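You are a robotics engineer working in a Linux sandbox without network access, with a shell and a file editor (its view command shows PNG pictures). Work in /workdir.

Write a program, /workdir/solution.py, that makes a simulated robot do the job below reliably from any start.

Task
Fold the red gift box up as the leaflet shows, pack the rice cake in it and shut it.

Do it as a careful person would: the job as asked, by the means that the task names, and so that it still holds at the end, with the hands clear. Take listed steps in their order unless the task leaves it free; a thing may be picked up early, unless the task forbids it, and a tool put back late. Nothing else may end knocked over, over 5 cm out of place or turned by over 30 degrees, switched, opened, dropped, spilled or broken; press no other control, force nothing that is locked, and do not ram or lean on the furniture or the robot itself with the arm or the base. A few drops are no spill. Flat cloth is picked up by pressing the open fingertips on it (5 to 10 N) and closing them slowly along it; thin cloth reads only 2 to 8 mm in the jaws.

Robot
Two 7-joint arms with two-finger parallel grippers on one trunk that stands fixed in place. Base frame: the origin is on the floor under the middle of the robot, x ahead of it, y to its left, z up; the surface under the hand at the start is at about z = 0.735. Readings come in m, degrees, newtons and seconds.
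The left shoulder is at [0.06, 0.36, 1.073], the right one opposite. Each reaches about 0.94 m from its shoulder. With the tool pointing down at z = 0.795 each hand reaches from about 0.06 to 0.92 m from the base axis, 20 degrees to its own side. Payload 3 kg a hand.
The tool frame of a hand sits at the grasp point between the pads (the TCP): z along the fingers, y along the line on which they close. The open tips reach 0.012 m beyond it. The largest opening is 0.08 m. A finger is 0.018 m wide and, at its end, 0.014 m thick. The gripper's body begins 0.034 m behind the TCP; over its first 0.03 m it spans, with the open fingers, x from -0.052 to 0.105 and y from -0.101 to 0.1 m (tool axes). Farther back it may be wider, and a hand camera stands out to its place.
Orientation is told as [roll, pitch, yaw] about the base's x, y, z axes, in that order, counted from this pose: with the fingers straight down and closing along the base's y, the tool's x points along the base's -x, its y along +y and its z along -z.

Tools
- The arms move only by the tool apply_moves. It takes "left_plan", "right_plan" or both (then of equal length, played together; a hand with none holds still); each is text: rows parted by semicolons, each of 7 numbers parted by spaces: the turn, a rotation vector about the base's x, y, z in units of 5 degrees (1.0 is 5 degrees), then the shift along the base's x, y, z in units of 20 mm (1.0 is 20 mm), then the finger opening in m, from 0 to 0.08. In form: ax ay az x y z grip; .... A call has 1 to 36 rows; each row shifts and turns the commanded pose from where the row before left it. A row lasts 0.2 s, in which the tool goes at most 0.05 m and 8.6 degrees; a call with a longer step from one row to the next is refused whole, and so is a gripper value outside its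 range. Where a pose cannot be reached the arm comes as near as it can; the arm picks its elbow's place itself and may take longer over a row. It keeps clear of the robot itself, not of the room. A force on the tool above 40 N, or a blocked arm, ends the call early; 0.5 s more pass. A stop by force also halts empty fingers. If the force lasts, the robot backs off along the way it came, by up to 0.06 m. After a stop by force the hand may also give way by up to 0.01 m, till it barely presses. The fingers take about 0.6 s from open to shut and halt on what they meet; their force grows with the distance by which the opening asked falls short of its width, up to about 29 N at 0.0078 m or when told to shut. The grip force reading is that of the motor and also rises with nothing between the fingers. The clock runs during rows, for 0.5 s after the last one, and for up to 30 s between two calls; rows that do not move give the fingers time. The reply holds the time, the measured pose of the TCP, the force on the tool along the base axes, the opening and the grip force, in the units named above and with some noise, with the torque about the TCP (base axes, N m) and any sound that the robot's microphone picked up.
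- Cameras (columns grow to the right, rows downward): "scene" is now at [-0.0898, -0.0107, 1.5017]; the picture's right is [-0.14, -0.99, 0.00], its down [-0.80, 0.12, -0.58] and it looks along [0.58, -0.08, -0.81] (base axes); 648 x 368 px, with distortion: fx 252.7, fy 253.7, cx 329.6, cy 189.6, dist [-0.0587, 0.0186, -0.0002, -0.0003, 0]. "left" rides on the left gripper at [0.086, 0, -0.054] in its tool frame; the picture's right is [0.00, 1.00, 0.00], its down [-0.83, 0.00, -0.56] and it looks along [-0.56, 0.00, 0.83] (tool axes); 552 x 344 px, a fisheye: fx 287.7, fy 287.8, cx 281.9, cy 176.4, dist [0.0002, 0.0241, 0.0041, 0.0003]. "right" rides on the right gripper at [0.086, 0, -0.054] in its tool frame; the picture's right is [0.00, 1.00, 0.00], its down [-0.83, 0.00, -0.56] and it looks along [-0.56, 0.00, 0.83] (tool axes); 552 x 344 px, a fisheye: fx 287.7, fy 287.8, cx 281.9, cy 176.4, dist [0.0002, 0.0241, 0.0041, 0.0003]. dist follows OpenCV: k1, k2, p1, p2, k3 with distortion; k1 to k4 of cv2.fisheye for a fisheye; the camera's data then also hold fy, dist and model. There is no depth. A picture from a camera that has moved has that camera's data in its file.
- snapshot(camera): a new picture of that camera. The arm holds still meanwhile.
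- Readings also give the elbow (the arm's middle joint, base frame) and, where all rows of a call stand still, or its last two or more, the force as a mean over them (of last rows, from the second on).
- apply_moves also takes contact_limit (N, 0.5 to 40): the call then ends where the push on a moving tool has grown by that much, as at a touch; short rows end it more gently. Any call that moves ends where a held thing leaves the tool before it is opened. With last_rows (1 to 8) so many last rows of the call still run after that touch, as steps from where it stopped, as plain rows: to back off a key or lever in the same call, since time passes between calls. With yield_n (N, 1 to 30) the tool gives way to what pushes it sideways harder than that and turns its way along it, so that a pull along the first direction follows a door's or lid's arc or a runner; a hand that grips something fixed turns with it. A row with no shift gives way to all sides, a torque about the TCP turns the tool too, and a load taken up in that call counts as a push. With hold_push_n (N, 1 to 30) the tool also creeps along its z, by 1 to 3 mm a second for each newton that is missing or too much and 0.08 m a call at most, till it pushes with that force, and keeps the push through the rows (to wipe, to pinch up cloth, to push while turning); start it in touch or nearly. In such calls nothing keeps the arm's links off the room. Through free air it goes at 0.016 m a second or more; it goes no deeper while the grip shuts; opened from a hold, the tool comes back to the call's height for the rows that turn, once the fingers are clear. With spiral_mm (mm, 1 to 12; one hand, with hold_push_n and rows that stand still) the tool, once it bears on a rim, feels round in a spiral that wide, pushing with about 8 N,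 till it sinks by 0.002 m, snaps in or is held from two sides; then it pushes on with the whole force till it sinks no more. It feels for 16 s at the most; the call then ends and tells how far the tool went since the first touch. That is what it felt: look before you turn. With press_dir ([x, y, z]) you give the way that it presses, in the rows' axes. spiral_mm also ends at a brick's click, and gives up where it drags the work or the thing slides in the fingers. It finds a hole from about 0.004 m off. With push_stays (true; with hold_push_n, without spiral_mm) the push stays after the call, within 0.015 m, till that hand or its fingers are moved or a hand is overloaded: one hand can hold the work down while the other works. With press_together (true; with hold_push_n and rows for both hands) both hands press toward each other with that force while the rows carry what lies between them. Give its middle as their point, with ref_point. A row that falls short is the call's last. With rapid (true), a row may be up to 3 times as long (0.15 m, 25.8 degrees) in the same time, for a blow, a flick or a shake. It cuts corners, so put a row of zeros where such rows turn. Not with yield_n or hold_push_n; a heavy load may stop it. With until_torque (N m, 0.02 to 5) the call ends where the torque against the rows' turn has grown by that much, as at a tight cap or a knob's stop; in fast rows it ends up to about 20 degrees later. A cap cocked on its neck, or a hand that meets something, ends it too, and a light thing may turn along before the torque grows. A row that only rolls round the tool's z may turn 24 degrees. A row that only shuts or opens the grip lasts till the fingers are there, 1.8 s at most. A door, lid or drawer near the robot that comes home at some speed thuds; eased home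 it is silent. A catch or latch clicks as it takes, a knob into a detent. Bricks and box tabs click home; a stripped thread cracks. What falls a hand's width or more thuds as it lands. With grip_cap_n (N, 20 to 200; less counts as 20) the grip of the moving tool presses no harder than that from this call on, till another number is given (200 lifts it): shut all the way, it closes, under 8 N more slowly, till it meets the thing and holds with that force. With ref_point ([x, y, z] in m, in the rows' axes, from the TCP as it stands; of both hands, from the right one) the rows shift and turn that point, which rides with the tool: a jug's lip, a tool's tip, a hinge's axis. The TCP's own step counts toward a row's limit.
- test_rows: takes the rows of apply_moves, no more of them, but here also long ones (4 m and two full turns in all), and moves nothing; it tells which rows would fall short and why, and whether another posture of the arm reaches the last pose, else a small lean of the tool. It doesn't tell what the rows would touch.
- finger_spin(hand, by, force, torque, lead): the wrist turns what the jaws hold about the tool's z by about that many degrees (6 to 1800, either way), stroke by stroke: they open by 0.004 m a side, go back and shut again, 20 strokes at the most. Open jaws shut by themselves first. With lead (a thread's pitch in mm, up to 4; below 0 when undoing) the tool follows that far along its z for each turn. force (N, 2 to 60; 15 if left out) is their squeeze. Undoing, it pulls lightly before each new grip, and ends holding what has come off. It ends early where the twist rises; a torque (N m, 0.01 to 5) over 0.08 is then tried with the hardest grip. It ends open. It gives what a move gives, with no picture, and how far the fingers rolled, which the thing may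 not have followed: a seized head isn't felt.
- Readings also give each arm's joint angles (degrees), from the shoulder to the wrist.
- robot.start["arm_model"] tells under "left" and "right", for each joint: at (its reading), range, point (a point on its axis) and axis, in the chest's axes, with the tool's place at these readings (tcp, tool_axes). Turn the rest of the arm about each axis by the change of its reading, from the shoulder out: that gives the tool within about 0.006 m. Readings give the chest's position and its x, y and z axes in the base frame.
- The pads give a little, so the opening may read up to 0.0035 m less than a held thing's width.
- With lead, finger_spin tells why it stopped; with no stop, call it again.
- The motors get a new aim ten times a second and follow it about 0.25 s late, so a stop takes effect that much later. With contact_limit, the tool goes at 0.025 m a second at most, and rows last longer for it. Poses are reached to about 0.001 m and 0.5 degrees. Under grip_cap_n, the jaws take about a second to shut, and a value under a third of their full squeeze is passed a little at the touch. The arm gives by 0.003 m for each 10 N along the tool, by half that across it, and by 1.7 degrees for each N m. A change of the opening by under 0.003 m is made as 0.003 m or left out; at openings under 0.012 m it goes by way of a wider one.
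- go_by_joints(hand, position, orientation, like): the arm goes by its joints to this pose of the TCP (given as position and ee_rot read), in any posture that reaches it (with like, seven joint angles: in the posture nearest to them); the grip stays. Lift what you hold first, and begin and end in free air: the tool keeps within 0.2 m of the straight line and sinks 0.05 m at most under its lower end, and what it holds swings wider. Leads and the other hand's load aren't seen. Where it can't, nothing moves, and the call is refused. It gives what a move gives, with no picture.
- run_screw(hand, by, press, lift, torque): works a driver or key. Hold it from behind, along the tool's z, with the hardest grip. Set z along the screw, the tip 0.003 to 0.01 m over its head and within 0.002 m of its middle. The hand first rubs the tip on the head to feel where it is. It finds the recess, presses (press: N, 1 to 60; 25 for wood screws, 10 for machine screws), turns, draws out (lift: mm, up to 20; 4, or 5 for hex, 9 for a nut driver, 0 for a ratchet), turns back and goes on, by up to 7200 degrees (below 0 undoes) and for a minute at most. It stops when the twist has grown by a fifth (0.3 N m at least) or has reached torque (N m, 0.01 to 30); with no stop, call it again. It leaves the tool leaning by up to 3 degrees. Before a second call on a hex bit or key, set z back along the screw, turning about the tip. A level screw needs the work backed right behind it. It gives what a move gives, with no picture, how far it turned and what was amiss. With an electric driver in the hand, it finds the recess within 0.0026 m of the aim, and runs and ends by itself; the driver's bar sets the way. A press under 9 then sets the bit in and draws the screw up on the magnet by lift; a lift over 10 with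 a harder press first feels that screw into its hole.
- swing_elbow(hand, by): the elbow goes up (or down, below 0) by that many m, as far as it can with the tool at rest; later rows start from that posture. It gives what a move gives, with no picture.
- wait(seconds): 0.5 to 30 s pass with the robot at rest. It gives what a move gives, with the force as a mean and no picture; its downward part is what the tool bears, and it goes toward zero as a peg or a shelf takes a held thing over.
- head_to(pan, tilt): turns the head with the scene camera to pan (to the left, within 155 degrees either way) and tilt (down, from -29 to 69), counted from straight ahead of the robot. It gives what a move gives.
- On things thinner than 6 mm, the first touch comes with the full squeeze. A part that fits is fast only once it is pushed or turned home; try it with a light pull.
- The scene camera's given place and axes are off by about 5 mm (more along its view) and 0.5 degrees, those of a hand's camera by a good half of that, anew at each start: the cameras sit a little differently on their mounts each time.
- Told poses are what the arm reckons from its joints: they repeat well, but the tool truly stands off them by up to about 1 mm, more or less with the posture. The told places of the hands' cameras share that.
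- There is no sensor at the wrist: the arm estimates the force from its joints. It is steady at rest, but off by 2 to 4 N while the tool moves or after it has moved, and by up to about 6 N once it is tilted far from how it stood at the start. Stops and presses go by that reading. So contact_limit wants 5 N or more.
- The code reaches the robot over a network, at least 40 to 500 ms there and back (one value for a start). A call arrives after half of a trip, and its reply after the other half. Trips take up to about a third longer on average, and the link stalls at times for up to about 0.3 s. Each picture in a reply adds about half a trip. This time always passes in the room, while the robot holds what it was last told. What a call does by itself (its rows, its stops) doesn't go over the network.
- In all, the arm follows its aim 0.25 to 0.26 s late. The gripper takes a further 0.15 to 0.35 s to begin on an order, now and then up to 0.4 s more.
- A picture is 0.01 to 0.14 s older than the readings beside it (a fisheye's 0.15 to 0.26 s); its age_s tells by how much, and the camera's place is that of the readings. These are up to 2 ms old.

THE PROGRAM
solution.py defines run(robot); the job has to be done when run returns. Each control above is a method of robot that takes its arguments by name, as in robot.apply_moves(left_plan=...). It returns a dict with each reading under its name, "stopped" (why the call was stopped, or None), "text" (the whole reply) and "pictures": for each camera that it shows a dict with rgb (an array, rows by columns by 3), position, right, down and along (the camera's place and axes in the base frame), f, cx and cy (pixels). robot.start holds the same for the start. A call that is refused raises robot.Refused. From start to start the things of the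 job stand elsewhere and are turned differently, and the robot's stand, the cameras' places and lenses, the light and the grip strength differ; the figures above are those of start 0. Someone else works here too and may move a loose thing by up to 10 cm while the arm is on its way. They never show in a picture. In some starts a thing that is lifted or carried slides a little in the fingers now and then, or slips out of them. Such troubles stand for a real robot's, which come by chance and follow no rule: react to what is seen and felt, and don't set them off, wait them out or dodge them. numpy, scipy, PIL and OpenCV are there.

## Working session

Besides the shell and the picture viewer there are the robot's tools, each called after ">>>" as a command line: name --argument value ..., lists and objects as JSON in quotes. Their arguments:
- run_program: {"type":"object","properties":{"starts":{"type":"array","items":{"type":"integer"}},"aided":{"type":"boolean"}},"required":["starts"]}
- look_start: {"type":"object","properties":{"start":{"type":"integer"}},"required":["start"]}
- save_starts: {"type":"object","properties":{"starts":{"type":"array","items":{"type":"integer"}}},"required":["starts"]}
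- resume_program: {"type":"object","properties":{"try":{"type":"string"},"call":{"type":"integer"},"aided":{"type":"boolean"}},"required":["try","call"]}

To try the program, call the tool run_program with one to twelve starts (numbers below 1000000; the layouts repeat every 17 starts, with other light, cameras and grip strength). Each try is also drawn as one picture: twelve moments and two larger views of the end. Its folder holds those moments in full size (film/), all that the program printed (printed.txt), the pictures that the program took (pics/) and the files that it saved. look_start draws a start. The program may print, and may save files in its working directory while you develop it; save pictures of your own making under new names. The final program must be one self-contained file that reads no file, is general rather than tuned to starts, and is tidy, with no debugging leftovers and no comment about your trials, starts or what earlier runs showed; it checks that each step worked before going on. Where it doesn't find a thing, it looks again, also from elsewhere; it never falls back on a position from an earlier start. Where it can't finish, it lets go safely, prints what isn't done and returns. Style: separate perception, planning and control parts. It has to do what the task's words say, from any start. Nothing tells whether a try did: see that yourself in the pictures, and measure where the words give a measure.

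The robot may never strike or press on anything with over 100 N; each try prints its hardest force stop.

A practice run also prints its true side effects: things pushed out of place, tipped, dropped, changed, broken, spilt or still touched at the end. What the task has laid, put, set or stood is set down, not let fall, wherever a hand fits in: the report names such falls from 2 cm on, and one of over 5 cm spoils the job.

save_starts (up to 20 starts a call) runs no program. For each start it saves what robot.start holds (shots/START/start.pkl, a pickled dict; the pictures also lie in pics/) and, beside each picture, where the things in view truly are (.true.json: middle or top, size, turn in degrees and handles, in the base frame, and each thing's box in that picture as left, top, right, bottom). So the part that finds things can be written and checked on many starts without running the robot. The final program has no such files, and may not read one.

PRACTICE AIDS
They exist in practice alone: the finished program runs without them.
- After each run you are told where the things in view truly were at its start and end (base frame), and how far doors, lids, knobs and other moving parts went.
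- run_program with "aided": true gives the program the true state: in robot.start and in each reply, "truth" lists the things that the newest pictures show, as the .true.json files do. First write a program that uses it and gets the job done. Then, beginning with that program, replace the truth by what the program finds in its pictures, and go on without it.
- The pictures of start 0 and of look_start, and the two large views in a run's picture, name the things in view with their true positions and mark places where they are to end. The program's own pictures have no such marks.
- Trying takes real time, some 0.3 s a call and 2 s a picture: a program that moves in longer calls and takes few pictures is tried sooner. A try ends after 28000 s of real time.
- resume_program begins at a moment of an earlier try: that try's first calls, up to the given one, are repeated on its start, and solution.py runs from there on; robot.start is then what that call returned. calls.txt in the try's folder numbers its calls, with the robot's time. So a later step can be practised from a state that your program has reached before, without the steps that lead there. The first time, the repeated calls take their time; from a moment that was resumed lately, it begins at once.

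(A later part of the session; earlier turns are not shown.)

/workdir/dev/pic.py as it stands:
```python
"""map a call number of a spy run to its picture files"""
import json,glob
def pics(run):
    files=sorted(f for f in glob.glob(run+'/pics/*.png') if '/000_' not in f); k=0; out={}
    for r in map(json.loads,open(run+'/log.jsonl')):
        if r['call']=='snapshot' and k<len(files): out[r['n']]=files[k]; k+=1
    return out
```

```bash
cd /workdir && sed -n 440,697p src/c_plan.py
```

```text
def lies_ready(board, cake):
    """Whether the cake lies flat on the table and about along the lane, where both hands have room and reach it."""
    along, across = np.abs(cos_sin(cake.yaw - board.yaw))
    v = board.from_base(cake.centre)[1]
    return along > 0.9 and v - 60 * across > BOARD_HALF[1] + 16 and (v < CAKE_LANE + 35 or cake.centre[1] < 280)


def steering(board, cake):
    """A frame under the cake with u along it, and the least turn to the board's edge that the left wrist can make."""
    starts, ends = (yaw % 180 - np.array([0, 180, 360]) for yaw in (cake.yaw, board.yaw))
    ways = [(start, end - start) for start in starts for end in ends if -200 < start < 25 and -190 < end <= 10]
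    yaw, swing = min(ways, key=lambda way: abs(way[1]))
    return Frame((*cake.centre[:2], GROUND.origin[2]), yaw), swing


def loose_jaws(z, gap, yaw=0, place=(0, 0)):
    return tips((*place, z), attitude(yaw), gap)


def over_cake(now, z):
    return [fly(left=[at_height(now["left"], max(now["left"].point[2], z + TIP)), loose_jaws(z, 72)])]


def astride_cake():
    return [beat(SLOW + 1, left=loose_jaws(5, 72))]


def steer_cake(swing, place):
    """The jaws turn the cake, then shove it sideways to the place."""
    past = swing + np.clip(3 * swing, -SLACK, SLACK)
    return [beat(left=loose_jaws(5, LOOSE_GAP)), beat(rows=2),
            beat(rows=int(abs(past) / 5) + 1, left=loose_jaws(5, LOOSE_GAP, past)),
            beat(left=loose_jaws(5, LOOSE_GAP, swing)),
            beat(7, left=loose_jaws(5, LOOSE_GAP, swing, place)), beat(rows=2),
            beat(left=loose_jaws(5, 64, swing, place)),
            beat(BRISK, left=loose_jaws(150, 64, swing, place))]


Hold = namedtuple("Hold", "u v z yaw lean")  # the underside of a cake that lies along v at yaw 0; the wrists' lean
HOLD_HEIGHT, HOLD_SPAN, CLEAR_SPAN = 27, 61, 90
FINGER_BACK = (0, -54, TIP)
OVER_BOX, IN_BOX = Hold(-10, 0, 75, 0, 18), Hold(4, 0, 4.5, 0, 18)
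OVER_LID = 205


def hold_of(frame, cake):
    """For a cake on the table; the right hand takes its near end."""
    return Hold(*frame.from_base(cake.centre)[:2], -BOARD, (cake.yaw - frame.yaw + 70) % 180 - 160, 0)


def held_cake(frame, hold):
    return Cake(frame.to_base((hold.u, hold.v, hold.z + CAKE_SIZE[2] / 2)), frame.yaw + hold.yaw + 90, 0)


def cake_ends(hold, span=HOLD_SPAN, rise=0):
    """The back of each hand's inner finger stands at that span from the cake's middle."""
    axes = turn("z", hold.yaw) @ turn("y", -hold.lean)
    middle = np.array([hold.u, hold.v, hold.z + HOLD_HEIGHT + rise])
    return {hand: put(FINGER_BACK, middle + side * span * axes[:, 1], axes @ attitude(twist), 80)
            for hand, side, twist in (("left", 1, 0), ("right", -1, 180))}


def hold_now(now):
    """The hold that the hands are in, or None."""
    left, right = (now[hand].point + now[hand].axes @ FINGER_BACK for hand in HANDS)
    if abs(np.linalg.norm(left - right) / 2 - HOLD_SPAN) > 4 or min(now[hand].gap for hand in HANDS) < 80:
        return None
    return Hold(*(left + right) / 2 - (0, 0, HOLD_HEIGHT), np.degrees(np.arctan2(*(left - right)[1::-1])) - 90,
                np.degrees(np.arccos(min(-now["left"].axes[2, 2], 1))))


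def over_cake_ends(now, hold):
    """The right hand crosses over the box once the left one has made room."""
    ends = cake_ends(hold, CLEAR_SPAN, 60)
    crossing = [at_height(pose, OVER_LID) for pose in (now["right"], shifted(ends["right"], v=-40))]
    return [fly(left=ends["left"]), fly(right=[*crossing, ends["right"]])]


def beside_cake_ends(hold):
    return [beat(SLOW + 1, **cake_ends(hold, CLEAR_SPAN))]


def take_cake_ends(hold):
    return [beat(SLOW, **cake_ends(hold)), beat(rows=2)]


def carry_cake(step, *holds):
    """Row by row, so that the hands keep their distance."""
    beats = []
    for start, end in zip(holds, holds[1:]):
        change = np.subtract(end, start)
        rows = int(max(np.linalg.norm(change[:3]) / step, np.abs(change[3:]).max() / 5)) + 1
        beats += [beat(**cake_ends(Hold(*between))) for between in np.linspace(start, end, rows + 1)[1:]]
    return beats


def bring_cake(hold):
    """The cake is kept low while it is turned beside the box; the wrists lean toward the robot, off the lid."""
    lifted = hold._replace(z=max(hold.z, 14))
    beside = Hold(OVER_BOX.u, min(hold.v, 345), lifted.z, 0, hold.lean)
    return carry_cake(FOLD, hold, lifted) + carry_cake(BRISK, lifted, beside, OVER_BOX._replace(v=beside.v), OVER_BOX)


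def release_cake(hold):
    return [beat(SLOW, **cake_ends(hold, 72)), beat(FOLD, **cake_ends(hold, 72, 40)),
            beat(BRISK, **cake_ends(hold, CLEAR_SPAN, 110))]


def lay_cake():
    return carry_cake(FOLD, OVER_BOX, IN_BOX._replace(z=45), IN_BOX) + release_cake(IN_BOX)


def slide_cake(start, end):
    return carry_cake(FOLD, start, start._replace(z=start.z + 4), end._replace(z=end.z + 4), end) + release_cake(end)


def return_cake(hold, end):
    return carry_cake(BRISK, hold, hold._replace(v=end.v), end._replace(z=hold.z), end)


def clear_off(now):
    """Both hands rise from the cake's ends, and the right one goes back to its own side."""
    return [beat(left=at_height(now["left"], OVER_LID), right=at_height(shifted(now["right"], v=-40), OVER_LID)),
            beat(right=Pose(np.array([0, -170, OVER_LID]), attitude(90), 76))]


def fold_wing(now, wall, lid):
    """The rear finger, reaching in from the side, sweeps the right wing round."""
    def pusher(depth, v):
        return put((-7, -30, TIP), on_lid(wall, lid, 54, depth, v), attitude(90, back=90 - lid, side=-52), 60)
    start = pusher(-25, -124)
    arc = [pusher(*spot) for spot in ((-3, -124), (18, -118), (32, -105), (38, -88), (35, -72), (30, -58))]
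    clear = drawn_back(now["right"], 60)
    return [fly(right=[clear, tips((clear.point[0], -170, 170), attitude(45, side=-25), 60), drawn_back(start, 50)]),
            beat(BRISK, right=start),
            beat(FOLD, right=arc),
            beat(),
            beat(BRISK, right=[arc[4], arc[3], pusher(36, -125)]),
            beat(right=drawn_back(pusher(36, -125), 50))]


def on_tuck(wall, lid, fold, radius, v):
    """A point on the outside of the tuck flap."""
    c, s = cos_sin(fold)
    return on_lid(wall, lid, LID + radius * c + CARD / 2 * s, radius * s - CARD / 2 * c, v)


def fold_tuck(wall, lid):
    """The front finger sweeps the tuck flap over; the other one stays behind the lid."""
    def pusher(fold):
        behind = np.interp(lid + fold, (150, 190), (13, 0))
        return put((0, -38 - behind, TIP), on_tuck(wall, lid, fold, 38, 30), attitude(-90), 76)
    arc = [pusher(fold) for fold in steps(0, 130, 15)]
    start = shifted(arc[0], u=14)
    return [fly(left=[shifted(start, v=150, z=50), shifted(start, z=50)]),
            beat(BRISK, left=start),
            beat(FOLD, left=arc),
            beat(),
            beat(BRISK, left=[pusher(100), pusher(70), shifted(pusher(70), z=25)])]


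def take_side_wall(now):
    grip = Pose(np.array([-25, 95, 54.0]), attitude(back=-32), 28)
    return [fly(left=[shifted(now["left"], u=-40, v=110), drawn_back(grip, 110), drawn_back(grip, 50)]),
            beat(BRISK, left=grip),
            beat(left=grip._replace(gap=0))]


WING_RADIUS, WINGS_IN = 69, 153  # the nearer the hinge the lid is pushed, the sooner the box slides away


def wing_jaws(wall, lid, outward=0.0):
    """Astride the lid's right edge: the outer fingertip presses the wing in, the inner one lies on the lid."""
    axes = turn("y", 0.45 * (90 - lid)) @ turn("z", -45) @ attitude(back=45)
    return pad(-1, on_lid(wall, lid, WING_RADIUS, 22, -84 - outward), axes, 35)


def take_wings(wall, lid):
    """The hands pause where they turn, since a corner that is cut would lead them against the lid's edges."""
    near = wing_jaws(wall, lid - 5, 22)
    return [both(FAST, [drawn_back(near, 50)])._replace(free=True), beat(rows=2),
            both(BRISK, [near]), beat(),
            both(SLOW, [wing_jaws(wall, lid)])]


def wings_in(wall, start):
    return [both(SLOW + 2, [wing_jaws(wall, lid) for lid in steps(start, WINGS_IN, 8)[1:]])]


def crease_lid(wall):
    """The outer fingers pass outside the walls; the inner ones push the lid on, so that it keeps the wings in."""
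    def jaws(lid, outward):
        swing = on_lid(wall, lid, WING_RADIUS + 4, 0, 0) - on_lid(wall, WINGS_IN, WING_RADIUS + 4, 0, 0)
        return shifted(wing_jaws(wall, WINGS_IN, outward), *swing)
    return [both(SLOW + 2, [jaws(WINGS_IN, 20), jaws(159, 25), jaws(166, 25)]), beat(rows=2),
            both(FOLD, [jaws(lid, 25) for lid in (150, 135, 120)]),
            both(FAST, [drawn_back(jaws(115, 30), 50)])]


def hold_wall_top():
    def holder(z):
        return put((5.5, 0, TIP), (-8, 102.5, z), attitude(-90, side=22), 40)
    return [fly(left=shifted(holder(100), v=25)), beat(BRISK, left=holder(68)), beat(3, left=holder(54.5))]


RIDGE_GAP, RIDGE_LEAN = 31, 28


def ridge_jaws(wall, lid, fold, lean, gap, radius=38):
    """The right hand is astride the ridge between lid and tuck flap, with its front pad's end on the flap."""
    return pad(1, on_tuck(wall, lid, fold, radius, 5), attitude(90, back=-lean, side=-15), gap)


def take_ridge(wall, lid, fold):
    """The front finger folds the tuck flap under the lid, which stays up until the flap has passed the front wall."""
    start = ridge_jaws(wall, lid, fold, RIDGE_LEAN, 56, 40)
    arc = [ridge_jaws(wall, *angles, RIDGE_LEAN, 56, 40) for angles in ((lid, 80), (134, 95), (138, 110), (143, 122))]
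    return [fly(right=drawn_back(start, 50)), beat(BRISK, right=drawn_back(start, 8)), beat(SLOW, right=[start, *arc])]


def lower_lid(wall):
    return [beat(SLOW, 2, right=ridge_jaws(wall, 146, 123, RIDGE_LEAN, 44)),
            beat(SLOW, 2, right=ridge_jaws(wall, 148, 124, RIDGE_LEAN, RIDGE_GAP)),
            beat(SLOW, right=ridge_jaws(wall, 153, 124, RIDGE_LEAN, RIDGE_GAP))]


def tuck_in(wall):
    """The front finger guides the flap in behind the front wall while the rear one rocks the lid down."""
    def jaws(lid, fold, lean):
        radius = (RIDGE_GAP * cos_sin(180 - lid + lean)[1] - CARD / 2) / cos_sin(fold)[1]
        return ridge_jaws(wall, lid, fold, lean, RIDGE_GAP, radius)
    return [beat(SLOW, right=[jaws(*stage) for stage in ((158, 116, 24), (163, 106, 15), (168, 99, 6), (174, 94, -4))])]


SETTLING_ROWS = 9  # after a shorter press the lid springs part of the way back


def press_lid():
    """Without leaving the lid, the fingertips slide to its front edge and press it down."""
    def presser(z):
        return tips((-22, 5, z), attitude(90, side=-15), RIDGE_GAP)
    return [beat(2, right=presser(64)),
            beat(2, right=presser(59)),
            beat(rows=SETTLING_ROWS),
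            beat(2, right=presser(67)),
            beat(BRISK, right=presser(110))]


def press_lid_home():
    """Shut jaws keep off the front edge, so they cannot lift the lid again as they leave."""
    def presser(z):
        return tips((-16, 0, z), attitude(90, side=-15), 0)
    return [fly(right=presser(120)),
            beat(FOLD, right=presser(72)),
            beat(3, right=presser(59)),
            beat(rows=SETTLING_ROWS),
            beat(2, right=presser(67)),
            beat(BRISK, right=presser(110))]
```

```bash
cd /workdir && cat dev/spy.py dev/build.py dev/c1.py dev/d1.py; sed -n 1,120p dev/job.py
```

```text
# ---- development driver ----
import json,traceback,time
say=print
def print(*a): open('out.txt','a').write(' '.join(map(str,a))+'\n'); (say(*a) if str(a[0]).startswith(('Try','Stop','The box','Trace')) else None)
np.set_printoptions(precision=0,suppress=True,linewidth=200)
LONG={'F':'front wall','B':'back wall','Lid':'lid','T':'tuck flap'}
for n_,w_ in (('l','left'),('r','right')):
    LONG.update({n_+'fe':w_+' front ear',n_+'be':w_+' back ear',n_+'w':w_+' lid wing',n_+'o':w_+' outer wall',n_+'t':w_+' wall top',n_+'i':w_+' inner wall'})
SH={v:k for k,v in LONG.items()}
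def dump(f,d): open(f,'a').write(json.dumps(d,default=lambda a:a.tolist() if hasattr(a,'tolist') else [a.origin,a.yaw])+'\n')
class Spy:
    def __init__(s,robot):
        s.robot=robot; s.start=robot.start; s.Refused=robot.Refused; s.n=RESUME['n'] if RESUME else 0; s.things={}; s.when={}; s.notes=[]; s.see(robot.start); s.was={}
    def see(s,r):
        for t in r.get('truth',[]): k=t['name'].replace('red gift box ',''); s.things[k]=t; s.when[k]=s.n
    def __getattr__(s,name):
        def call(**k):
            r=getattr(s.robot,name)(**k); s.n+=1; s.see(r); s.notes+=['HOP']*(name in('go_by_joints','swing_elbow'))
            for l in r['text'].split('\n') if name!='snapshot' else ():
                key=l.split(':')[0]
                if not(key.startswith(('left_','right_','chest','head','time_s','stopped','stops so')) or 'allow a turn' in key): s.notes.append(l[:160])
            if r.get('stopped'): s.notes.append('STOP '+r['stopped'][:110])
            dump('log.jsonl',{'n':s.n,'call':name,'args':k,**{k:v for k,v in r.items() if k not in('pictures','arm_model')}})
            return r
        return call
    def box(s):
        b=s.things['red gift box']; return Box(Frame((b['centre'][0]*1000,b['centre'][1]*1000,744),b['yaw']+90),{c:s.things.get(c,{'now':0})['now'] for c in CREASES})
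    def cake(s): c=s.things['rice cake']; return Cake(np.array(c['centre'])*1000,c['yaw'],0)
    def fresh(s,k): return s.when.get(k,-9)>s.n-3
    def cakeline(s):
        if 'rice cake' not in s.things or not JOB.board: return ''
        c=s.cake(); k=(tuple(np.round(c.centre)),round(c.yaw)); old,s.ck=s.__dict__.get('ck'),k
        return '' if k==old else ' cake%s y%.0f t%d'%(JOB.board.from_base(c.centre),(c.yaw-JOB.board.yaw+90)%180-90,s.things['rice cake']['tilt'])
    def line(s,f):
        if 'red gift box' not in s.things: return ''
        b=s.box(); A=b.angles; t=' '.join('%s=%.0f'%(SH[k],A[k]) for k in CREASES if abs(A[k]-s.was.get(k,0))>2); s.was={k:(v if abs(v-s.was.get(k,0))>2 else s.was.get(k,0)) for k,v in A.items()}
        return 'd%s y%.0f t%d | %s'%(f.from_base(b.frame.origin)[:2],b.frame.yaw-f.yaw,s.things['red gift box']['tilt'],t)
NAMES=[]
def named(n,f):
    def w(*a,**k):
        r=f(*a,**k)
        if isinstance(r,list) and r and isinstance(r[0],Beat): NAMES.append(n)
        return r
    return w
for n_ in PLANS: globals()[n_]=named(n_,globals()[n_])
play0=Arms.play
def play(s,f,beats,later=(),**k):
    name='+'.join(NAMES)+('~' if f.side<0 else ''); NAMES.clear(); SPY.notes=[]; err=''
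    try: play0(s,f,beats,later,**k)
    except Trouble as e: err=' TROUBLE '+str(e)[:160]; raise
    finally:
        R=s.reply; g=JOB.box.frame if JOB.box else GROUND
        print('%d %s t=%.0f %s | %s %s%s'%(SPY.n,name,R['time_s'],SPY.line(g)+SPY.cakeline(),' '.join('%s%s g%.1f/%.0f'%(h[0],np.array(R[h+'_force'])@g.axes,R[h+'_finger_gap']*1000,R[h+'_grip_force']) for h in HANDS),' '.join(SPY.notes),err))
Arms.play=play
def guarded(f,*a):
    try: return f(*a)
    except Exception: print(traceback.format_exc())
def berr(b,t): return np.r_[t.frame.from_base(b.frame.origin)[:2],b.frame.yaw-t.frame.yaw]
locate0,find_cake0,held0,inside0,calibrate0=locate_box,find_cake,cake_is_at,cake_is_inside,Eyes.calibrate
def locate_box(guess,views,changed,*a):
    t0=time.process_time(); b=guarded(locate0,guess,views,changed,*a); dt=time.process_time()-t0
    dump('looks.jsonl',{'n':SPY.n,'what':'box','guess':guess,'changed':changed,'more':a,'mounts':JOB.eyes.mounts,'got':b})
    if not SPY.things:
        print('    look',SPY.n,b and berr(b,guess),b and ' '.join('%s=%.0f'%(SH[c],b.angles[c]) for c in CREASES if c in changed or abs(b.angles[c]-guess.angles[c])>4)); return b
    t=SPY.box(); t=t._replace(angles={c:a if SPY.fresh(c) else (b or guess).angles[c] for c,a in t.angles.items()})
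    wrong=[c for c in CREASES if b and abs(b.angles[c]-t.angles[c])>(5 if SH[c] in('F','B','Lid') else 12)]
    helped=ASSIST and SPY.fresh('red gift box') and (not b or np.abs(berr(b,t)*[1,1,1.5]).max()>3.5 or any(c in changed or SH[c] in('F','B','Lid') for c in wrong))
    print('    look %d %.1fs guess%s got%s %s %s'%(SPY.n,dt,berr(guess,t),b and berr(b,t),' '.join('%s%+.0f'%(SH[c],b.angles[c]-t.angles[c]) for c in wrong),'ASSIST'*bool(helped)))
    return t if helped else b
def cake_report(what,c,limit,extra):
    dump('looks.jsonl',{'n':SPY.n,'what':what,'mounts':JOB.eyes.mounts,'got':c,**extra})
    if 'rice cake' not in SPY.things: print('   ',what,SPY.n,c and (c.centre,round(c.yaw))); return c
    t=SPY.cake(); e=c and np.r_[c.centre-t.centre,(c.yaw-t.yaw+90)%180-90]; helped=ASSIST and SPY.fresh('rice cake') and (not c or np.abs(e).max()>limit)
    print('   ',what,SPY.n,t.centre,'t%d'%SPY.things['rice cake']['tilt'],'err',e,'ASSIST'*bool(helped)); return t if helped else c
def find_cake(views,board,near,radius): return cake_report('cake',guarded(find_cake0,views,board,near,radius),8,{'board':board,'near':near,'radius':radius})
follow0,down0=follow_cake,lid_is_down
def follow_cake(views,board,cake): return cake_report('follow',guarded(follow0,views,board,cake),8,{'board':board,'before':cake})
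def lid_is_down(box,views):
    r=down0(box,views); print('    down',r); return r
def cake_is_at(views,c):
    f,sc=fit_cake(c,views); print('    held score %.0f'%sc,f.centre-c.centre); cake_report('held',f,99,{'at':c}); return guarded(held0,views,c)
def cake_is_inside(box,views):
    r=guarded(inside0,box,views); dump('looks.jsonl',{'n':SPY.n,'what':'inside','guess':box,'mounts':JOB.eyes.mounts,'got':bool(r)})
    if 'rice cake' not in SPY.things: print('    inside',r); return r
    p=SPY.box().frame.from_base(SPY.cake().centre); t=abs(p[0])<30 and abs(p[1])<30 and p[2]<32
    print('    inside',r,p,'ASSIST'*bool(ASSIST and t!=r)); return t if ASSIST else r
def calibrate(s,blank,views):
    b=calibrate0(s,blank,views); print('    calibrate',SPY.n,b and (berr(b,SPY.box()) if SPY.things else b.frame.origin),*[m*[1,1,1,570,570,570] for m in s.mounts.values()]); return b
Eyes.calibrate=calibrate
init0=Job.__init__
def init(s,robot):
    global JOB; JOB=s; init0(s,robot)
    if RESUME:
        s.box=Box(Frame(*RESUME['box'][0]),RESUME['box'][1]); s.board=Frame(*RESUME['board']); s.cake=Cake(np.array(RESUME['cake'][0]),*RESUME['cake'][1:])
        s.seen=s.box.angles; s.eyes.mounts={k:np.array(v) for k,v in RESUME['mounts'].items()}; s.arms.aim={h:Pose(np.array(p),np.array(R),g) for h,(p,R,g) in RESUME['aim'].items()}
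Job.__init__=init
def staged(i,name,f):
    def w(s):
        if RESUME and i<RESUME['stage'] or i>UNTIL: return
        dump('state.jsonl',{'n':SPY.n,'stage':i,'box':s.box,'board':s.board,'cake':s.cake,'mounts':s.eyes.mounts,'aim':s.arms.aim}); f(s)
    return w
for i_,n_ in enumerate(STAGES): setattr(Job,n_,staged(i_,n_,getattr(Job,n_)))
run0=run
def run(robot):
    global SPY; SPY=Spy(robot); guarded(run0,SPY)
"""build.py: plain solution.py.  build.py spy [ASSIST=0] [UNTIL=stage] [RUN=runs/x STAGE=n] [PATCH=file]: with the logging driver"""
import sys,os,json,re
s=''.join(open('/workdir/src/'+f).read() for f in sorted(os.listdir('/workdir/src')) if f.endswith('.py'))
if len(sys.argv)>1:
    o=dict(a.split('=') for a in sys.argv[2:]); R=None
    if 'RUN' in o: R=[r for r in map(json.loads,open(o['RUN']+'/state.jsonl')) if r['stage']==int(o['STAGE'])][-1]; print('resume at call',R['n'])
    plans=[n for n in re.findall(r'^def (\w+)',open('/workdir/src/c_plan.py').read(),re.M) if n not in('scoop_front_edge',)]
    stages=re.findall(r'", job\.(\w+)\)',s)
    s+=(open(o['PATCH']).read() if 'PATCH' in o else '')+'\nRESUME=%r\nASSIST=%s\nUNTIL=%s\nPLANS=%r\nSTAGES=%r\n'%(R,o.get('ASSIST',1),o.get('UNTIL',9),plans,stages)+open('/workdir/dev/spy.py').read()
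compile(s,'s','exec'); open('/workdir/solution.py','w').write(s)
exec(open('/workdir/dev/v7.py').read().split("if __name__")[0])
# calibration figures over all runs with survey pictures
import sys
seen=set()
for run in sorted(glob.glob('/workdir/runs/'+sys.argv[1])):
    fs=sorted(glob.glob(run+'/pics/*.png'))
    fs=[f for f in fs if not os.path.basename(f).startswith('000')][:9]
    if len(fs)<9: continue
    st=run.split('start')[1]
    if st in seen: continue
    seen.add(st)
    mounts={c:np.zeros(6) for c in('scene','left','right')}
    try: V=[View(picture(f),mounts[f[:-4].split('_')[-1]]) for f in fs[3:9]]
    except Exception as e: print(run,e); continue
    b=find_blank(V)
    if not b: print(st,'no blank'); continue
    bl,ag=fit_box(b,b,[8,8,3]+[2]*len(CREASES),V,(12,8,5,3,2.5,2.5),list(mounts.values()))
    red,wood=overlap(bl,V)
    print(st,'agree',ag,'w/r',np.round(wood/(red+1),2),'red',np.round(red/1000), np.round(bl.frame.origin),round(bl.frame.yaw,1))
exec(open('/workdir/dev/v7.py').read().split("if __name__")[0])
L=[x for x in load_looks('0[4-9]*') if x.label=='park~' and x.guess.angles['lid']==90 and x.got and x.true]
print(len(L))
rows=[]
for x in L:
    V=x.views(); b=x.got; t=x.true.angles
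    shut=b._replace(angles={**b.angles,'lid':90,'tuck flap':88})
    mouth = level_grid(b.frame, np.arange(-38, 20, 2), np.arange(-76, 77, 2), WALL + CARD)
    gold=np.median([v.read(v.wood, mouth).mean() for v in V])
    corners = b.frame.to_base([(u * HALF_WIDTH, v * HALF_LENGTH, WALL) for u in (-1, 1) for v in (-1, 1)])
    green=[v.within(v.leaf,corners) for v in V]
    ex=[]
    for v in V:
        up=v.covered(Shape(shut._replace(angles={**shut.angles,'lid':62,'tuck flap':60})))>cv2.dilate(v.covered(Shape(shut)),np.ones((3,3)))
        ex.append(((up&v.card).sum(),up.sum()))
    rows.append((t['lid'],'%s %s n%d true %.0f/%.0f got %.0f gold %.2f green %s up %s'%(x.run[-12:-9],x.s,x.n,t['lid'],t['tuck flap'],b.angles['lid'],gold,np.round(green),' '.join('%d/%d'%e for e in ex)),gold,sum(green),sum(e[0] for e in ex)/sum(e[1] for e in ex),np.median([e[0]/(e[1]+1) for e in ex])))
for r in sorted(rows):
    if r[0]<88: print(r[1],'%.2f %.2f'%r[4:6])
c=np.array([r[2:] for r in rows if r[0]>=88]); np.set_printoptions(precision=2); print(len(c),c.min(0),np.median(c,0),c.max(0))
for r in sorted([r for r in rows if r[0]>=88],key=lambda r:-r[4])[:4]: print(r[1])
"""offline: whole job on my physics model with truth-stubbed eyes.  job.py [-v] start ..."""
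exec(open('/workdir/dev/off.py').read())
NOISE=float(os.environ.get('NOISE',0)); VERB='-v' in sys.argv
def tbox():
    r=M.reply(None); A={t['name'][13:]:t['now'] for t in r['truth'] if 'now' in t}; return Box(truth_frame(r),A)
def noisy(b,loose):
    return Box(b.frame.moved(*M.rng.normal(0,NOISE,2),yaw=M.rng.normal(0,NOISE*.35)),{c:a+M.rng.normal(0,NOISE*(1 if c in('back wall','lid') else 2))*(c in loose or 8<abs(a)<80) for c,a in b.angles.items()})
Eyes.views=lambda s:[M.wait(0.1)]
Eyes.calibrate=lambda s,b,v:b
def find_blank(v): return tbox()
def locate_box(g,v,changed,*a):
    b=tbox(); e=g.frame.from_base(b.frame.origin)[:2]
    if VERB: print('      look: off',e,'%.0f'%(b.frame.yaw-g.frame.yaw),' '.join('%s=%.0f(%.0f)'%(SH['red gift box '+c],b.angles[c],g.angles[c]) for c in CREASES if abs(b.angles[c]-g.angles[c])>4))
    return noisy(b,changed)
def find_board(v,f): return f.moved(185)
def find_cake(v,*a):
    c=[t for t in M.reply(None)['truth'] if t['name']=='rice cake'][0]; return Cake(np.array(c['centre'])*1000+M.rng.normal(0,NOISE,3),c['yaw'],0)
def cake_is_at(v,c):
    e=find_cake(v).centre-c.centre; VERB and print('      held',e); return np.linalg.norm(e)<20
follow_cake=find_cake
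def lid_is_down(b,v): return tbox().angles["lid"]>66
def cake_is_inside(b,v): p=b.frame.from_base(find_cake(v).centre); return abs(p[0])<30 and abs(p[1])<30 and p[2]<30
NAMES=[]
import inspect
src=open('/workdir/src/c_plan.py').read()
def named(n,f):
    def w(*a,**k):
        r=f(*a,**k)
        if isinstance(r,list) and r and isinstance(r[0],Beat): NAMES.append(n)
        return r
    return w
for n in re.findall(r'^def (\w+)',src,re.M): globals()[n]=named(n,globals()[n])
play0=Arms.play
def play(s,f,beats,later=(),**k):
    name='+'.join(NAMES)+('~' if f.side<0 else ''); NAMES.clear(); ACC.clear(); b0=tbox(); err=''
    try: play0(s,f,beats,later,**k)
    except Trouble as e: err=' TROUBLE '+str(e); raise
    finally:
        b=tbox(); fl=' '.join('%s=%.0f'%kv for kv in sorted(ACC.items()) if kv[0][0]=='!' or re.search('cake|leaf|table|core',kv[0]) and kv[1]>0.5 and 'floor' not in kv[0] and not('cake' in name and 'tip' in kv[0] and kv[1]<14))
        if fl or err: FLAGS.append(name+':'+fl+err)
        if VERB: print('%s t=%.0f d%s y%.1f | %s | %s%s'%(name,s.reply['time_s'],b0.frame.from_base(b.frame.origin)[:2],b.frame.yaw-b0.frame.yaw,' '.join('%s=%.0f'%(SH['red gift box '+c],a) for c,a in b.angles.items() if abs(a-b0.angles[c])>1.5),' '.join('%s=%.0f'%kv for kv in sorted(ACC.items()) if kv[0][0] in '!H' or kv[1]>6 and re.search('[LR](tip|sha|bod|bla|cam|sta|l7)|cake',kv[0])),err))
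Arms.play=play
def make(start,**kw):
    global M,ACC,FLAGS
    M=Model(start,**kw); ACC={}; FLAGS=[]
    def wrap(am):
        def w(**k):
            r=am(**k)
            for k,v in M.log.items(): ACC[k]=(min if k[0]=='!' and 'reach' not in k else max)(ACC.get(k,v),v)
            return r
        return w
    M.apply_moves=wrap(M.apply_moves); M.go_by_joints=wrap(M.go_by_joints); M.swing_elbow=wrap(M.swing_elbow); return M
if __name__=='__main__':
  for s in [a for a in sys.argv[1:] if a[0]!='-']:
    run(make(int(s),seed=int(s)+int(os.environ.get('SEED',0)))); b=tbox()
    print('==',s,'t=%.0f'%M.d.time,b.frame.origin[:2],' '.join('%s=%.0f'%(SH['red gift box '+c],a) for c,a in b.angles.items() if c in('lid','tuck flap','back wall','front wall')),FLAGS,flush=True)
```

```bash
cd /workdir && cat dev/v7.py dev/c2.py | head -120; cat dev/w2.py | head -60
```

```text
"""all box looks of spy runs.  L=load_looks(glob) ; each: run,n,label,guess,changed,got,true,fresh,views()"""
exec(open('/workdir/dev/off.py').read()); exec(open('/workdir/dev/data.py').read()); exec(open('/workdir/dev/pic.py').read())
from types import SimpleNamespace as NS
S2={v:k for k,v in LONG.items()}
def tobox(b): return b and Box(Frame(*b[0]),b[1])
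def load_looks(pattern,what='box'):
    out=[]
    for run in sorted(glob.glob('/workdir/runs/'+pattern)):
        if not os.path.exists(run+'/looks.jsonl'): continue
        P=pics(run); T={}; th={}; when={}; R={}
        for r in map(json.loads,open(run+'/log.jsonl')):
            for t in r.get('truth',[]): th[t['name']]=t; when[t['name']]=r['n']
            T[r['n']]=(dict(th),{k for k,n in when.items() if n>r['n']-3}); R[r['n']]={**R.get(r['n']-1,{}),**r}
        lab={}; last=''
        for l in open(run+'/out.txt'):
            w=l.split()
            if w and w[0].isdigit(): last=w[1]
            elif len(w)>1 and w[0] in('look','cake','held') and w[1].isdigit(): lab[int(w[1])]=last
        for k in map(json.loads,open(run+'/looks.jsonl')):
            if k['what']!=what or k['n'] not in P: continue
            n=k['n']; th,fr=T[n]; x=NS(run=run,s=run.split('start')[1],n=n,label=lab.get(n,''),raw=k,th=th,reply=R[n],files=[P[i] for i in (n-2,n-1,n)],mounts=k['mounts'])
            x.true=truth_box(th) if th else None; x.fresh={c for c in CREASES if 'red gift box '+c in fr}
            if what=='box': x.guess=tobox(k['guess']); x.changed=k['changed']; x.got=tobox(k['got'])
            x.views=lambda x=x:[View(picture(f),np.array(x.mounts[f[:-4].split('_')[-1]])) for f in x.files]
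            out.append(x)
    return out
def errs(x,b,lim=(5,12)):
    if not b: return 'None',True
    e=err(b,x.true); w={c:b.angles[c]-x.true.angles[c] for c in CREASES if c in x.fresh and abs(b.angles[c]-x.true.angles[c])>lim[S2[c] not in('F','B','Lid')]}
    return '%s %s'%(e,' '.join('%s%+.0f'%(S2[c],d) for c,d in w.items())),bool(np.abs(e*[1,1,1.5]).max()>3.2 or any(c in x.changed or S2[c] in('F','B','Lid') for c in w))
if __name__=='__main__' and len(sys.argv)>1 and sys.argv[1]=='list':
    L=load_looks(sys.argv[2]); print(len(L))
    for x in L:
        t,bad=errs(x,x.got)
        if bad: print(x.s,x.n,x.label[:22],[S2[c] for c in x.changed],'got',t,'| guess',errs(x,x.guess)[0])
exec(open('/workdir/dev/v7.py').read().split("if __name__")[0])
# colours of board and blank in the survey pictures of all runs, per camera
import sys
seen=set()
for run in sorted(glob.glob('/workdir/runs/'+sys.argv[1]),reverse=True):
    fs=sorted(glob.glob(run+'/pics/*.png'))
    fs=[f for f in fs if not os.path.basename(f).startswith('000')][:9]
    if len(fs)<9 or not fs[0].endswith('scene.png') or int(os.path.basename(fs[8])[:3])>22: continue
    st=run.split('start')[1]
    if st in seen: continue
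    seen.add(st)
    mounts={c:np.zeros(6) for c in('scene','left','right')}
    try: V=[View(picture(f),mounts[f[:-4].split('_')[-1]]) for f in fs[3:9]]
    except Exception as e: continue
    b=find_blank(V)
    if not b: print(st,'no blank'); continue
    out=[]
    for v in V[3:]:
        m=v.covered(Shape(b)); rgb=cv2.GaussianBlur(np.float32(v.picture['rgb']),(0,0),.6)
        inner=cv2.erode(m,np.ones((9,9)))>0; ring=(cv2.dilate(m,np.ones((21,21)))>0)&~(cv2.dilate(m,np.ones((11,11)))>0)
        R=np.median(rgb[inner],0); W=np.median(rgb[ring],0)
        out.append('R %3.0f %.2f %.2f W %3.0f g/r %.2f b/g %.2f wood %.2f'%(R[0],R[1]/R[0],R[2]/R[1],W[0],W[1]/W[0],W[2]/W[1],v.wood[ring].mean()))
    print(st.rjust(4),' | '.join(out),flush=True)
"""w2.py pattern starts [overrides]: replays all box looks in a chain, with a new calibration"""
import sys; _a=sys.argv[1:]; sys.argv[1:]=[]
exec(open('/workdir/dev/v7.py').read())
HELD=1.2
if len(_a)>2: exec(_a[2])
ALL=load_looks(_a[0]); rows=[]; np.set_printoptions(precision=1,suppress=True,linewidth=200)
for s in _a[1].split(','):
    L=[x for x in ALL if x.s==s]; run=L[0].run; P=pics(run); out=open(run+'/out.txt').read()
    n=int(re.search(r'calibrate (\d+)',out)[1]); ns=[k for k in sorted(P) if k<=n][-6:]; E=Eyes(None); V=[View(picture(P[k]),E.mounts[P[k][:-4].split('_')[-1]]) for k in ns]
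    blank=E.calibrate(find_blank(V),V); assert blank
    helped={int(m) for m in re.findall(r'look (\d+).*ASSIST',out)}
    used=mine=None; print(s,'cal',err(blank,looks(run)[0][2]),end=' ')
    for x in L:
        x.mounts=E.mounts; g=x.guess; before=FLAT
        if used:
            before=mine.angles; A={c:mine.angles[c] if abs(g.angles[c]-used.angles[c])<1e-6 else g.angles[c] for c in CREASES}
            g=Box(g.frame if x.label=='carry' else Frame(g.frame.origin+mine.frame.origin-used.frame.origin,g.frame.yaw+mine.frame.yaw-used.frame.yaw),A)
        t0=time.process_time(); b=locate_box(g,x.views(),x.changed,before,HELD if any(1.5<x.reply[h+'_finger_gap']*1000<13 and x.reply[h+'_grip_force']>8 for h in HANDS) else 3); dt=time.process_time()-t0
        t,bad=errs(x,b)
        if x.label=='park~' and b and lid_is_down(b,x.views())!=(x.true.angles['lid']>80): print('SHUT WRONG',s,x.n)
        if x.label=='park~' and x.true.angles['lid']<80 or x.label=='draw_back' and s in('0','7','15'): used=mine=x.true; continue
        if bad: print(s,x.n,x.label[:20],[S2[c] for c in x.changed],'got',t,'| guess',errs(x,g)[0])
        if b: rows.append([*err(b,x.true),*[b.angles[c]-x.true.angles[c] for c in('front wall','back wall','lid')],max([b.angles[c]-x.true.angles[c] for c in x.changed]+[0],key=abs),dt])
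        used=x.got if x.n not in helped else x.true._replace(angles={c:a if c in x.fresh else (x.got or x.guess).angles[c] for c,a in x.true.angles.items()})
        if not used: used=x.guess
        mine=b or g
r=np.array(rows); print(len(r),'mean',r.mean(0),'rms',np.sqrt((r**2).mean(0)),'max',np.abs(r).max(0))
```

```bash
cd /workdir && export OMP_NUM_THREADS=1 OPENBLAS_NUM_THREADS=1 && time python3 dev/c2.py '0[6-9]*' 2>&1 | tail -60
```

```text
 645 R 127 0.37 0.82 W 160 g/r 0.80 b/g 0.68 wood 0.88 | R 110 0.35 0.82 W 139 g/r 0.77 b/g 0.67 wood 0.78 | R 128 0.36 0.83 W 154 g/r 0.77 b/g 0.69 wood 0.89
 644 R 106 0.36 0.88 W 133 g/r 0.78 b/g 0.71 wood 0.86 | R 107 0.38 0.89 W 135 g/r 0.81 b/g 0.73 wood 0.71 | R 115 0.39 0.90 W 142 g/r 0.82 b/g 0.73 wood 0.82
 642 R 117 0.38 0.88 W 152 g/r 0.82 b/g 0.71 wood 0.85 | R 115 0.39 0.87 W 144 g/r 0.83 b/g 0.71 wood 0.92 | R 138 0.40 0.88 W 171 g/r 0.83 b/g 0.72 wood 0.85
 639 R 137 0.37 0.84 W 170 g/r 0.80 b/g 0.69 wood 0.83 | R 124 0.38 0.87 W 147 g/r 0.82 b/g 0.71 wood 0.88 | R 131 0.38 0.86 W 154 g/r 0.82 b/g 0.70 wood 0.93
 637 R 127 0.40 0.97 W 158 g/r 0.87 b/g 0.78 wood 0.69 | R 135 0.41 0.96 W 167 g/r 0.88 b/g 0.78 wood 0.68 | R 121 0.39 0.95 W 148 g/r 0.85 b/g 0.77 wood 0.78
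 636 R 107 0.39 0.90 W 120 g/r 0.87 b/g 0.72 wood 0.76 | R 125 0.39 0.89 W 144 g/r 0.85 b/g 0.72 wood 0.84 | R 140 0.39 0.92 W 141 g/r 0.75 b/g 0.77 wood 0.64
 634 R 117 0.38 0.87 W 146 g/r 0.83 b/g 0.71 wood 0.84 | R 124 0.39 0.87 W 150 g/r 0.84 b/g 0.71 wood 0.83 | R 121 0.37 0.86 W 144 g/r 0.79 b/g 0.70 wood 0.81
 633 R 126 0.39 0.90 W 159 g/r 0.83 b/g 0.74 wood 0.84 | R 131 0.38 0.88 W 162 g/r 0.81 b/g 0.72 wood 0.85 | R 114 0.36 0.90 W 138 g/r 0.80 b/g 0.74 wood 0.87
 632 R 108 0.39 0.88 W 134 g/r 0.83 b/g 0.72 wood 0.83 | R 106 0.39 0.86 W 131 g/r 0.84 b/g 0.70 wood 0.84 | R 109 0.39 0.89 W 132 g/r 0.85 b/g 0.73 wood 0.84
 631 R 128 0.39 0.85 W 161 g/r 0.85 b/g 0.69 wood 0.86 | R 144 0.37 0.80 W 179 g/r 0.80 b/g 0.67 wood 0.83 | R 129 0.37 0.81 W 159 g/r 0.80 b/g 0.67 wood 0.85
 630 R 112 0.38 0.88 W 146 g/r 0.82 b/g 0.71 wood 0.86 | R 112 0.37 0.87 W 139 g/r 0.81 b/g 0.70 wood 0.90 | R 127 0.38 0.88 W 156 g/r 0.81 b/g 0.72 wood 0.88
 629 R 115 0.39 0.88 W 146 g/r 0.82 b/g 0.72 wood 0.81 | R 109 0.37 0.87 W 131 g/r 0.81 b/g 0.71 wood 0.82 | R 119 0.37 0.91 W 144 g/r 0.80 b/g 0.74 wood 0.83
 626 R 110 0.35 0.81 W 142 g/r 0.77 b/g 0.67 wood 0.88 | R 114 0.37 0.85 W 146 g/r 0.80 b/g 0.70 wood 0.82 | R 102 0.34 0.82 W 124 g/r 0.76 b/g 0.68 wood 0.85
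 623 R 110 0.36 0.82 W 147 g/r 0.78 b/g 0.67 wood 0.86 | R 106 0.37 0.87 W 134 g/r 0.80 b/g 0.71 wood 0.81 | R  93 0.36 0.84 W 119 g/r 0.80 b/g 0.69 wood 0.86
 621 R  99 0.33 0.76 W 124 g/r 0.73 b/g 0.64 wood 0.86 | R  87 0.33 0.76 W 103 g/r 0.75 b/g 0.64 wood 0.92 | R 103 0.33 0.77 W 127 g/r 0.73 b/g 0.65 wood 0.93
 619 R 119 0.36 0.80 W 134 g/r 0.78 b/g 0.67 wood 0.77 | R  99 0.34 0.77 W 118 g/r 0.76 b/g 0.65 wood 0.95 | R 105 0.36 0.81 W 120 g/r 0.79 b/g 0.67 wood 0.84
 617 R 107 0.36 0.77 W 137 g/r 0.78 b/g 0.63 wood 0.88 | R 105 0.33 0.75 W 125 g/r 0.74 b/g 0.64 wood 0.92 | R 106 0.35 0.79 W 129 g/r 0.76 b/g 0.66 wood 0.89
 613 R 107 0.37 0.86 W 138 g/r 0.79 b/g 0.70 wood 0.87 | R 109 0.39 0.88 W 135 g/r 0.84 b/g 0.72 wood 0.82 | R 146 0.40 0.88 W 186 g/r 0.84 b/g 0.72 wood 0.84
 612 R 118 0.36 0.85 W 152 g/r 0.78 b/g 0.70 wood 0.84 | R 116 0.32 0.79 W 143 g/r 0.71 b/g 0.66 wood 0.87 | R 118 0.35 0.83 W 144 g/r 0.76 b/g 0.69 wood 0.87
 525 R 113 0.35 0.80 W 139 g/r 0.77 b/g 0.67 wood 0.87 | R 102 0.35 0.80 W 123 g/r 0.76 b/g 0.67 wood 0.74 | R 119 0.36 0.83 W 139 g/r 0.78 b/g 0.68 wood 0.82
 513 R 108 0.33 0.77 W 135 g/r 0.74 b/g 0.64 wood 0.85 | R 108 0.34 0.78 W 124 g/r 0.73 b/g 0.64 wood 0.68 | R 101 0.34 0.77 W 128 g/r 0.74 b/g 0.63 wood 0.88
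 512 R 112 0.37 0.79 W 145 g/r 0.80 b/g 0.66 wood 0.87 | R 110 0.36 0.78 W 137 g/r 0.78 b/g 0.65 wood 0.85 | R  96 0.34 0.75 W 117 g/r 0.77 b/g 0.63 wood 0.98
 510 R 111 0.35 0.82 W 145 g/r 0.78 b/g 0.67 wood 0.87 | R 119 0.34 0.79 W 147 g/r 0.74 b/g 0.65 wood 0.95 | R  98 0.34 0.78 W 112 g/r 0.70 b/g 0.66 wood 0.73
 308 R 111 0.36 0.82 W 142 g/r 0.79 b/g 0.68 wood 0.87 | R 114 0.34 0.79 W 145 g/r 0.74 b/g 0.66 wood 0.91 | R 112 0.34 0.84 W 140 g/r 0.75 b/g 0.69 wood 0.89
 526 R 100 0.35 0.81 W 129 g/r 0.79 b/g 0.67 wood 0.86 | R 107 0.34 0.81 W 130 g/r 0.75 b/g 0.67 wood 0.86 | R 102 0.33 0.79 W 126 g/r 0.73 b/g 0.66 wood 0.87
 523 R 127 0.36 0.79 W 161 g/r 0.78 b/g 0.65 wood 0.83 | R 156 0.38 0.82 W 178 g/r 0.81 b/g 0.67 wood 0.88 | R 124 0.37 0.81 W 147 g/r 0.78 b/g 0.67 wood 0.87
 522 R 133 0.36 0.81 W 162 g/r 0.80 b/g 0.67 wood 0.84 | R 137 0.37 0.80 W 166 g/r 0.79 b/g 0.66 wood 0.88 | R 136 0.39 0.82 W 143 g/r 0.82 b/g 0.67 wood 0.82
 520 R 119 0.39 0.86 W 148 g/r 0.82 b/g 0.71 wood 0.83 | R 100 0.42 0.93 W 116 g/r 0.88 b/g 0.76 wood 0.68 | R  92 0.36 0.76 W 112 g/r 0.80 b/g 0.64 wood 0.95
 518 R  94 0.38 0.86 W 120 g/r 0.85 b/g 0.70 wood 0.84 | R 114 0.40 0.87 W 139 g/r 0.85 b/g 0.71 wood 0.89 | R 115 0.36 0.84 W 143 g/r 0.79 b/g 0.69 wood 0.90
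 517 R 121 0.36 0.87 W 147 g/r 0.79 b/g 0.71 wood 0.74 | R 126 0.37 0.87 W 148 g/r 0.79 b/g 0.70 wood 0.93 | R 129 0.36 0.84 W 145 g/r 0.77 b/g 0.68 wood 0.82
 516 R 118 0.38 0.86 W 149 g/r 0.84 b/g 0.70 wood 0.86 | R 122 0.37 0.86 W 150 g/r 0.80 b/g 0.70 wood 0.85 | R 127 0.37 0.89 W 156 g/r 0.79 b/g 0.72 wood 0.90
 514 R 128 0.36 0.86 W 164 g/r 0.78 b/g 0.71 wood 0.84 | R 140 0.35 0.84 W 155 g/r 0.74 b/g 0.69 wood 0.81 | R 122 0.36 0.84 W 144 g/r 0.77 b/g 0.70 wood 0.88
real	0m9.856s
user	0m8.340s
sys	0m0.357s
```

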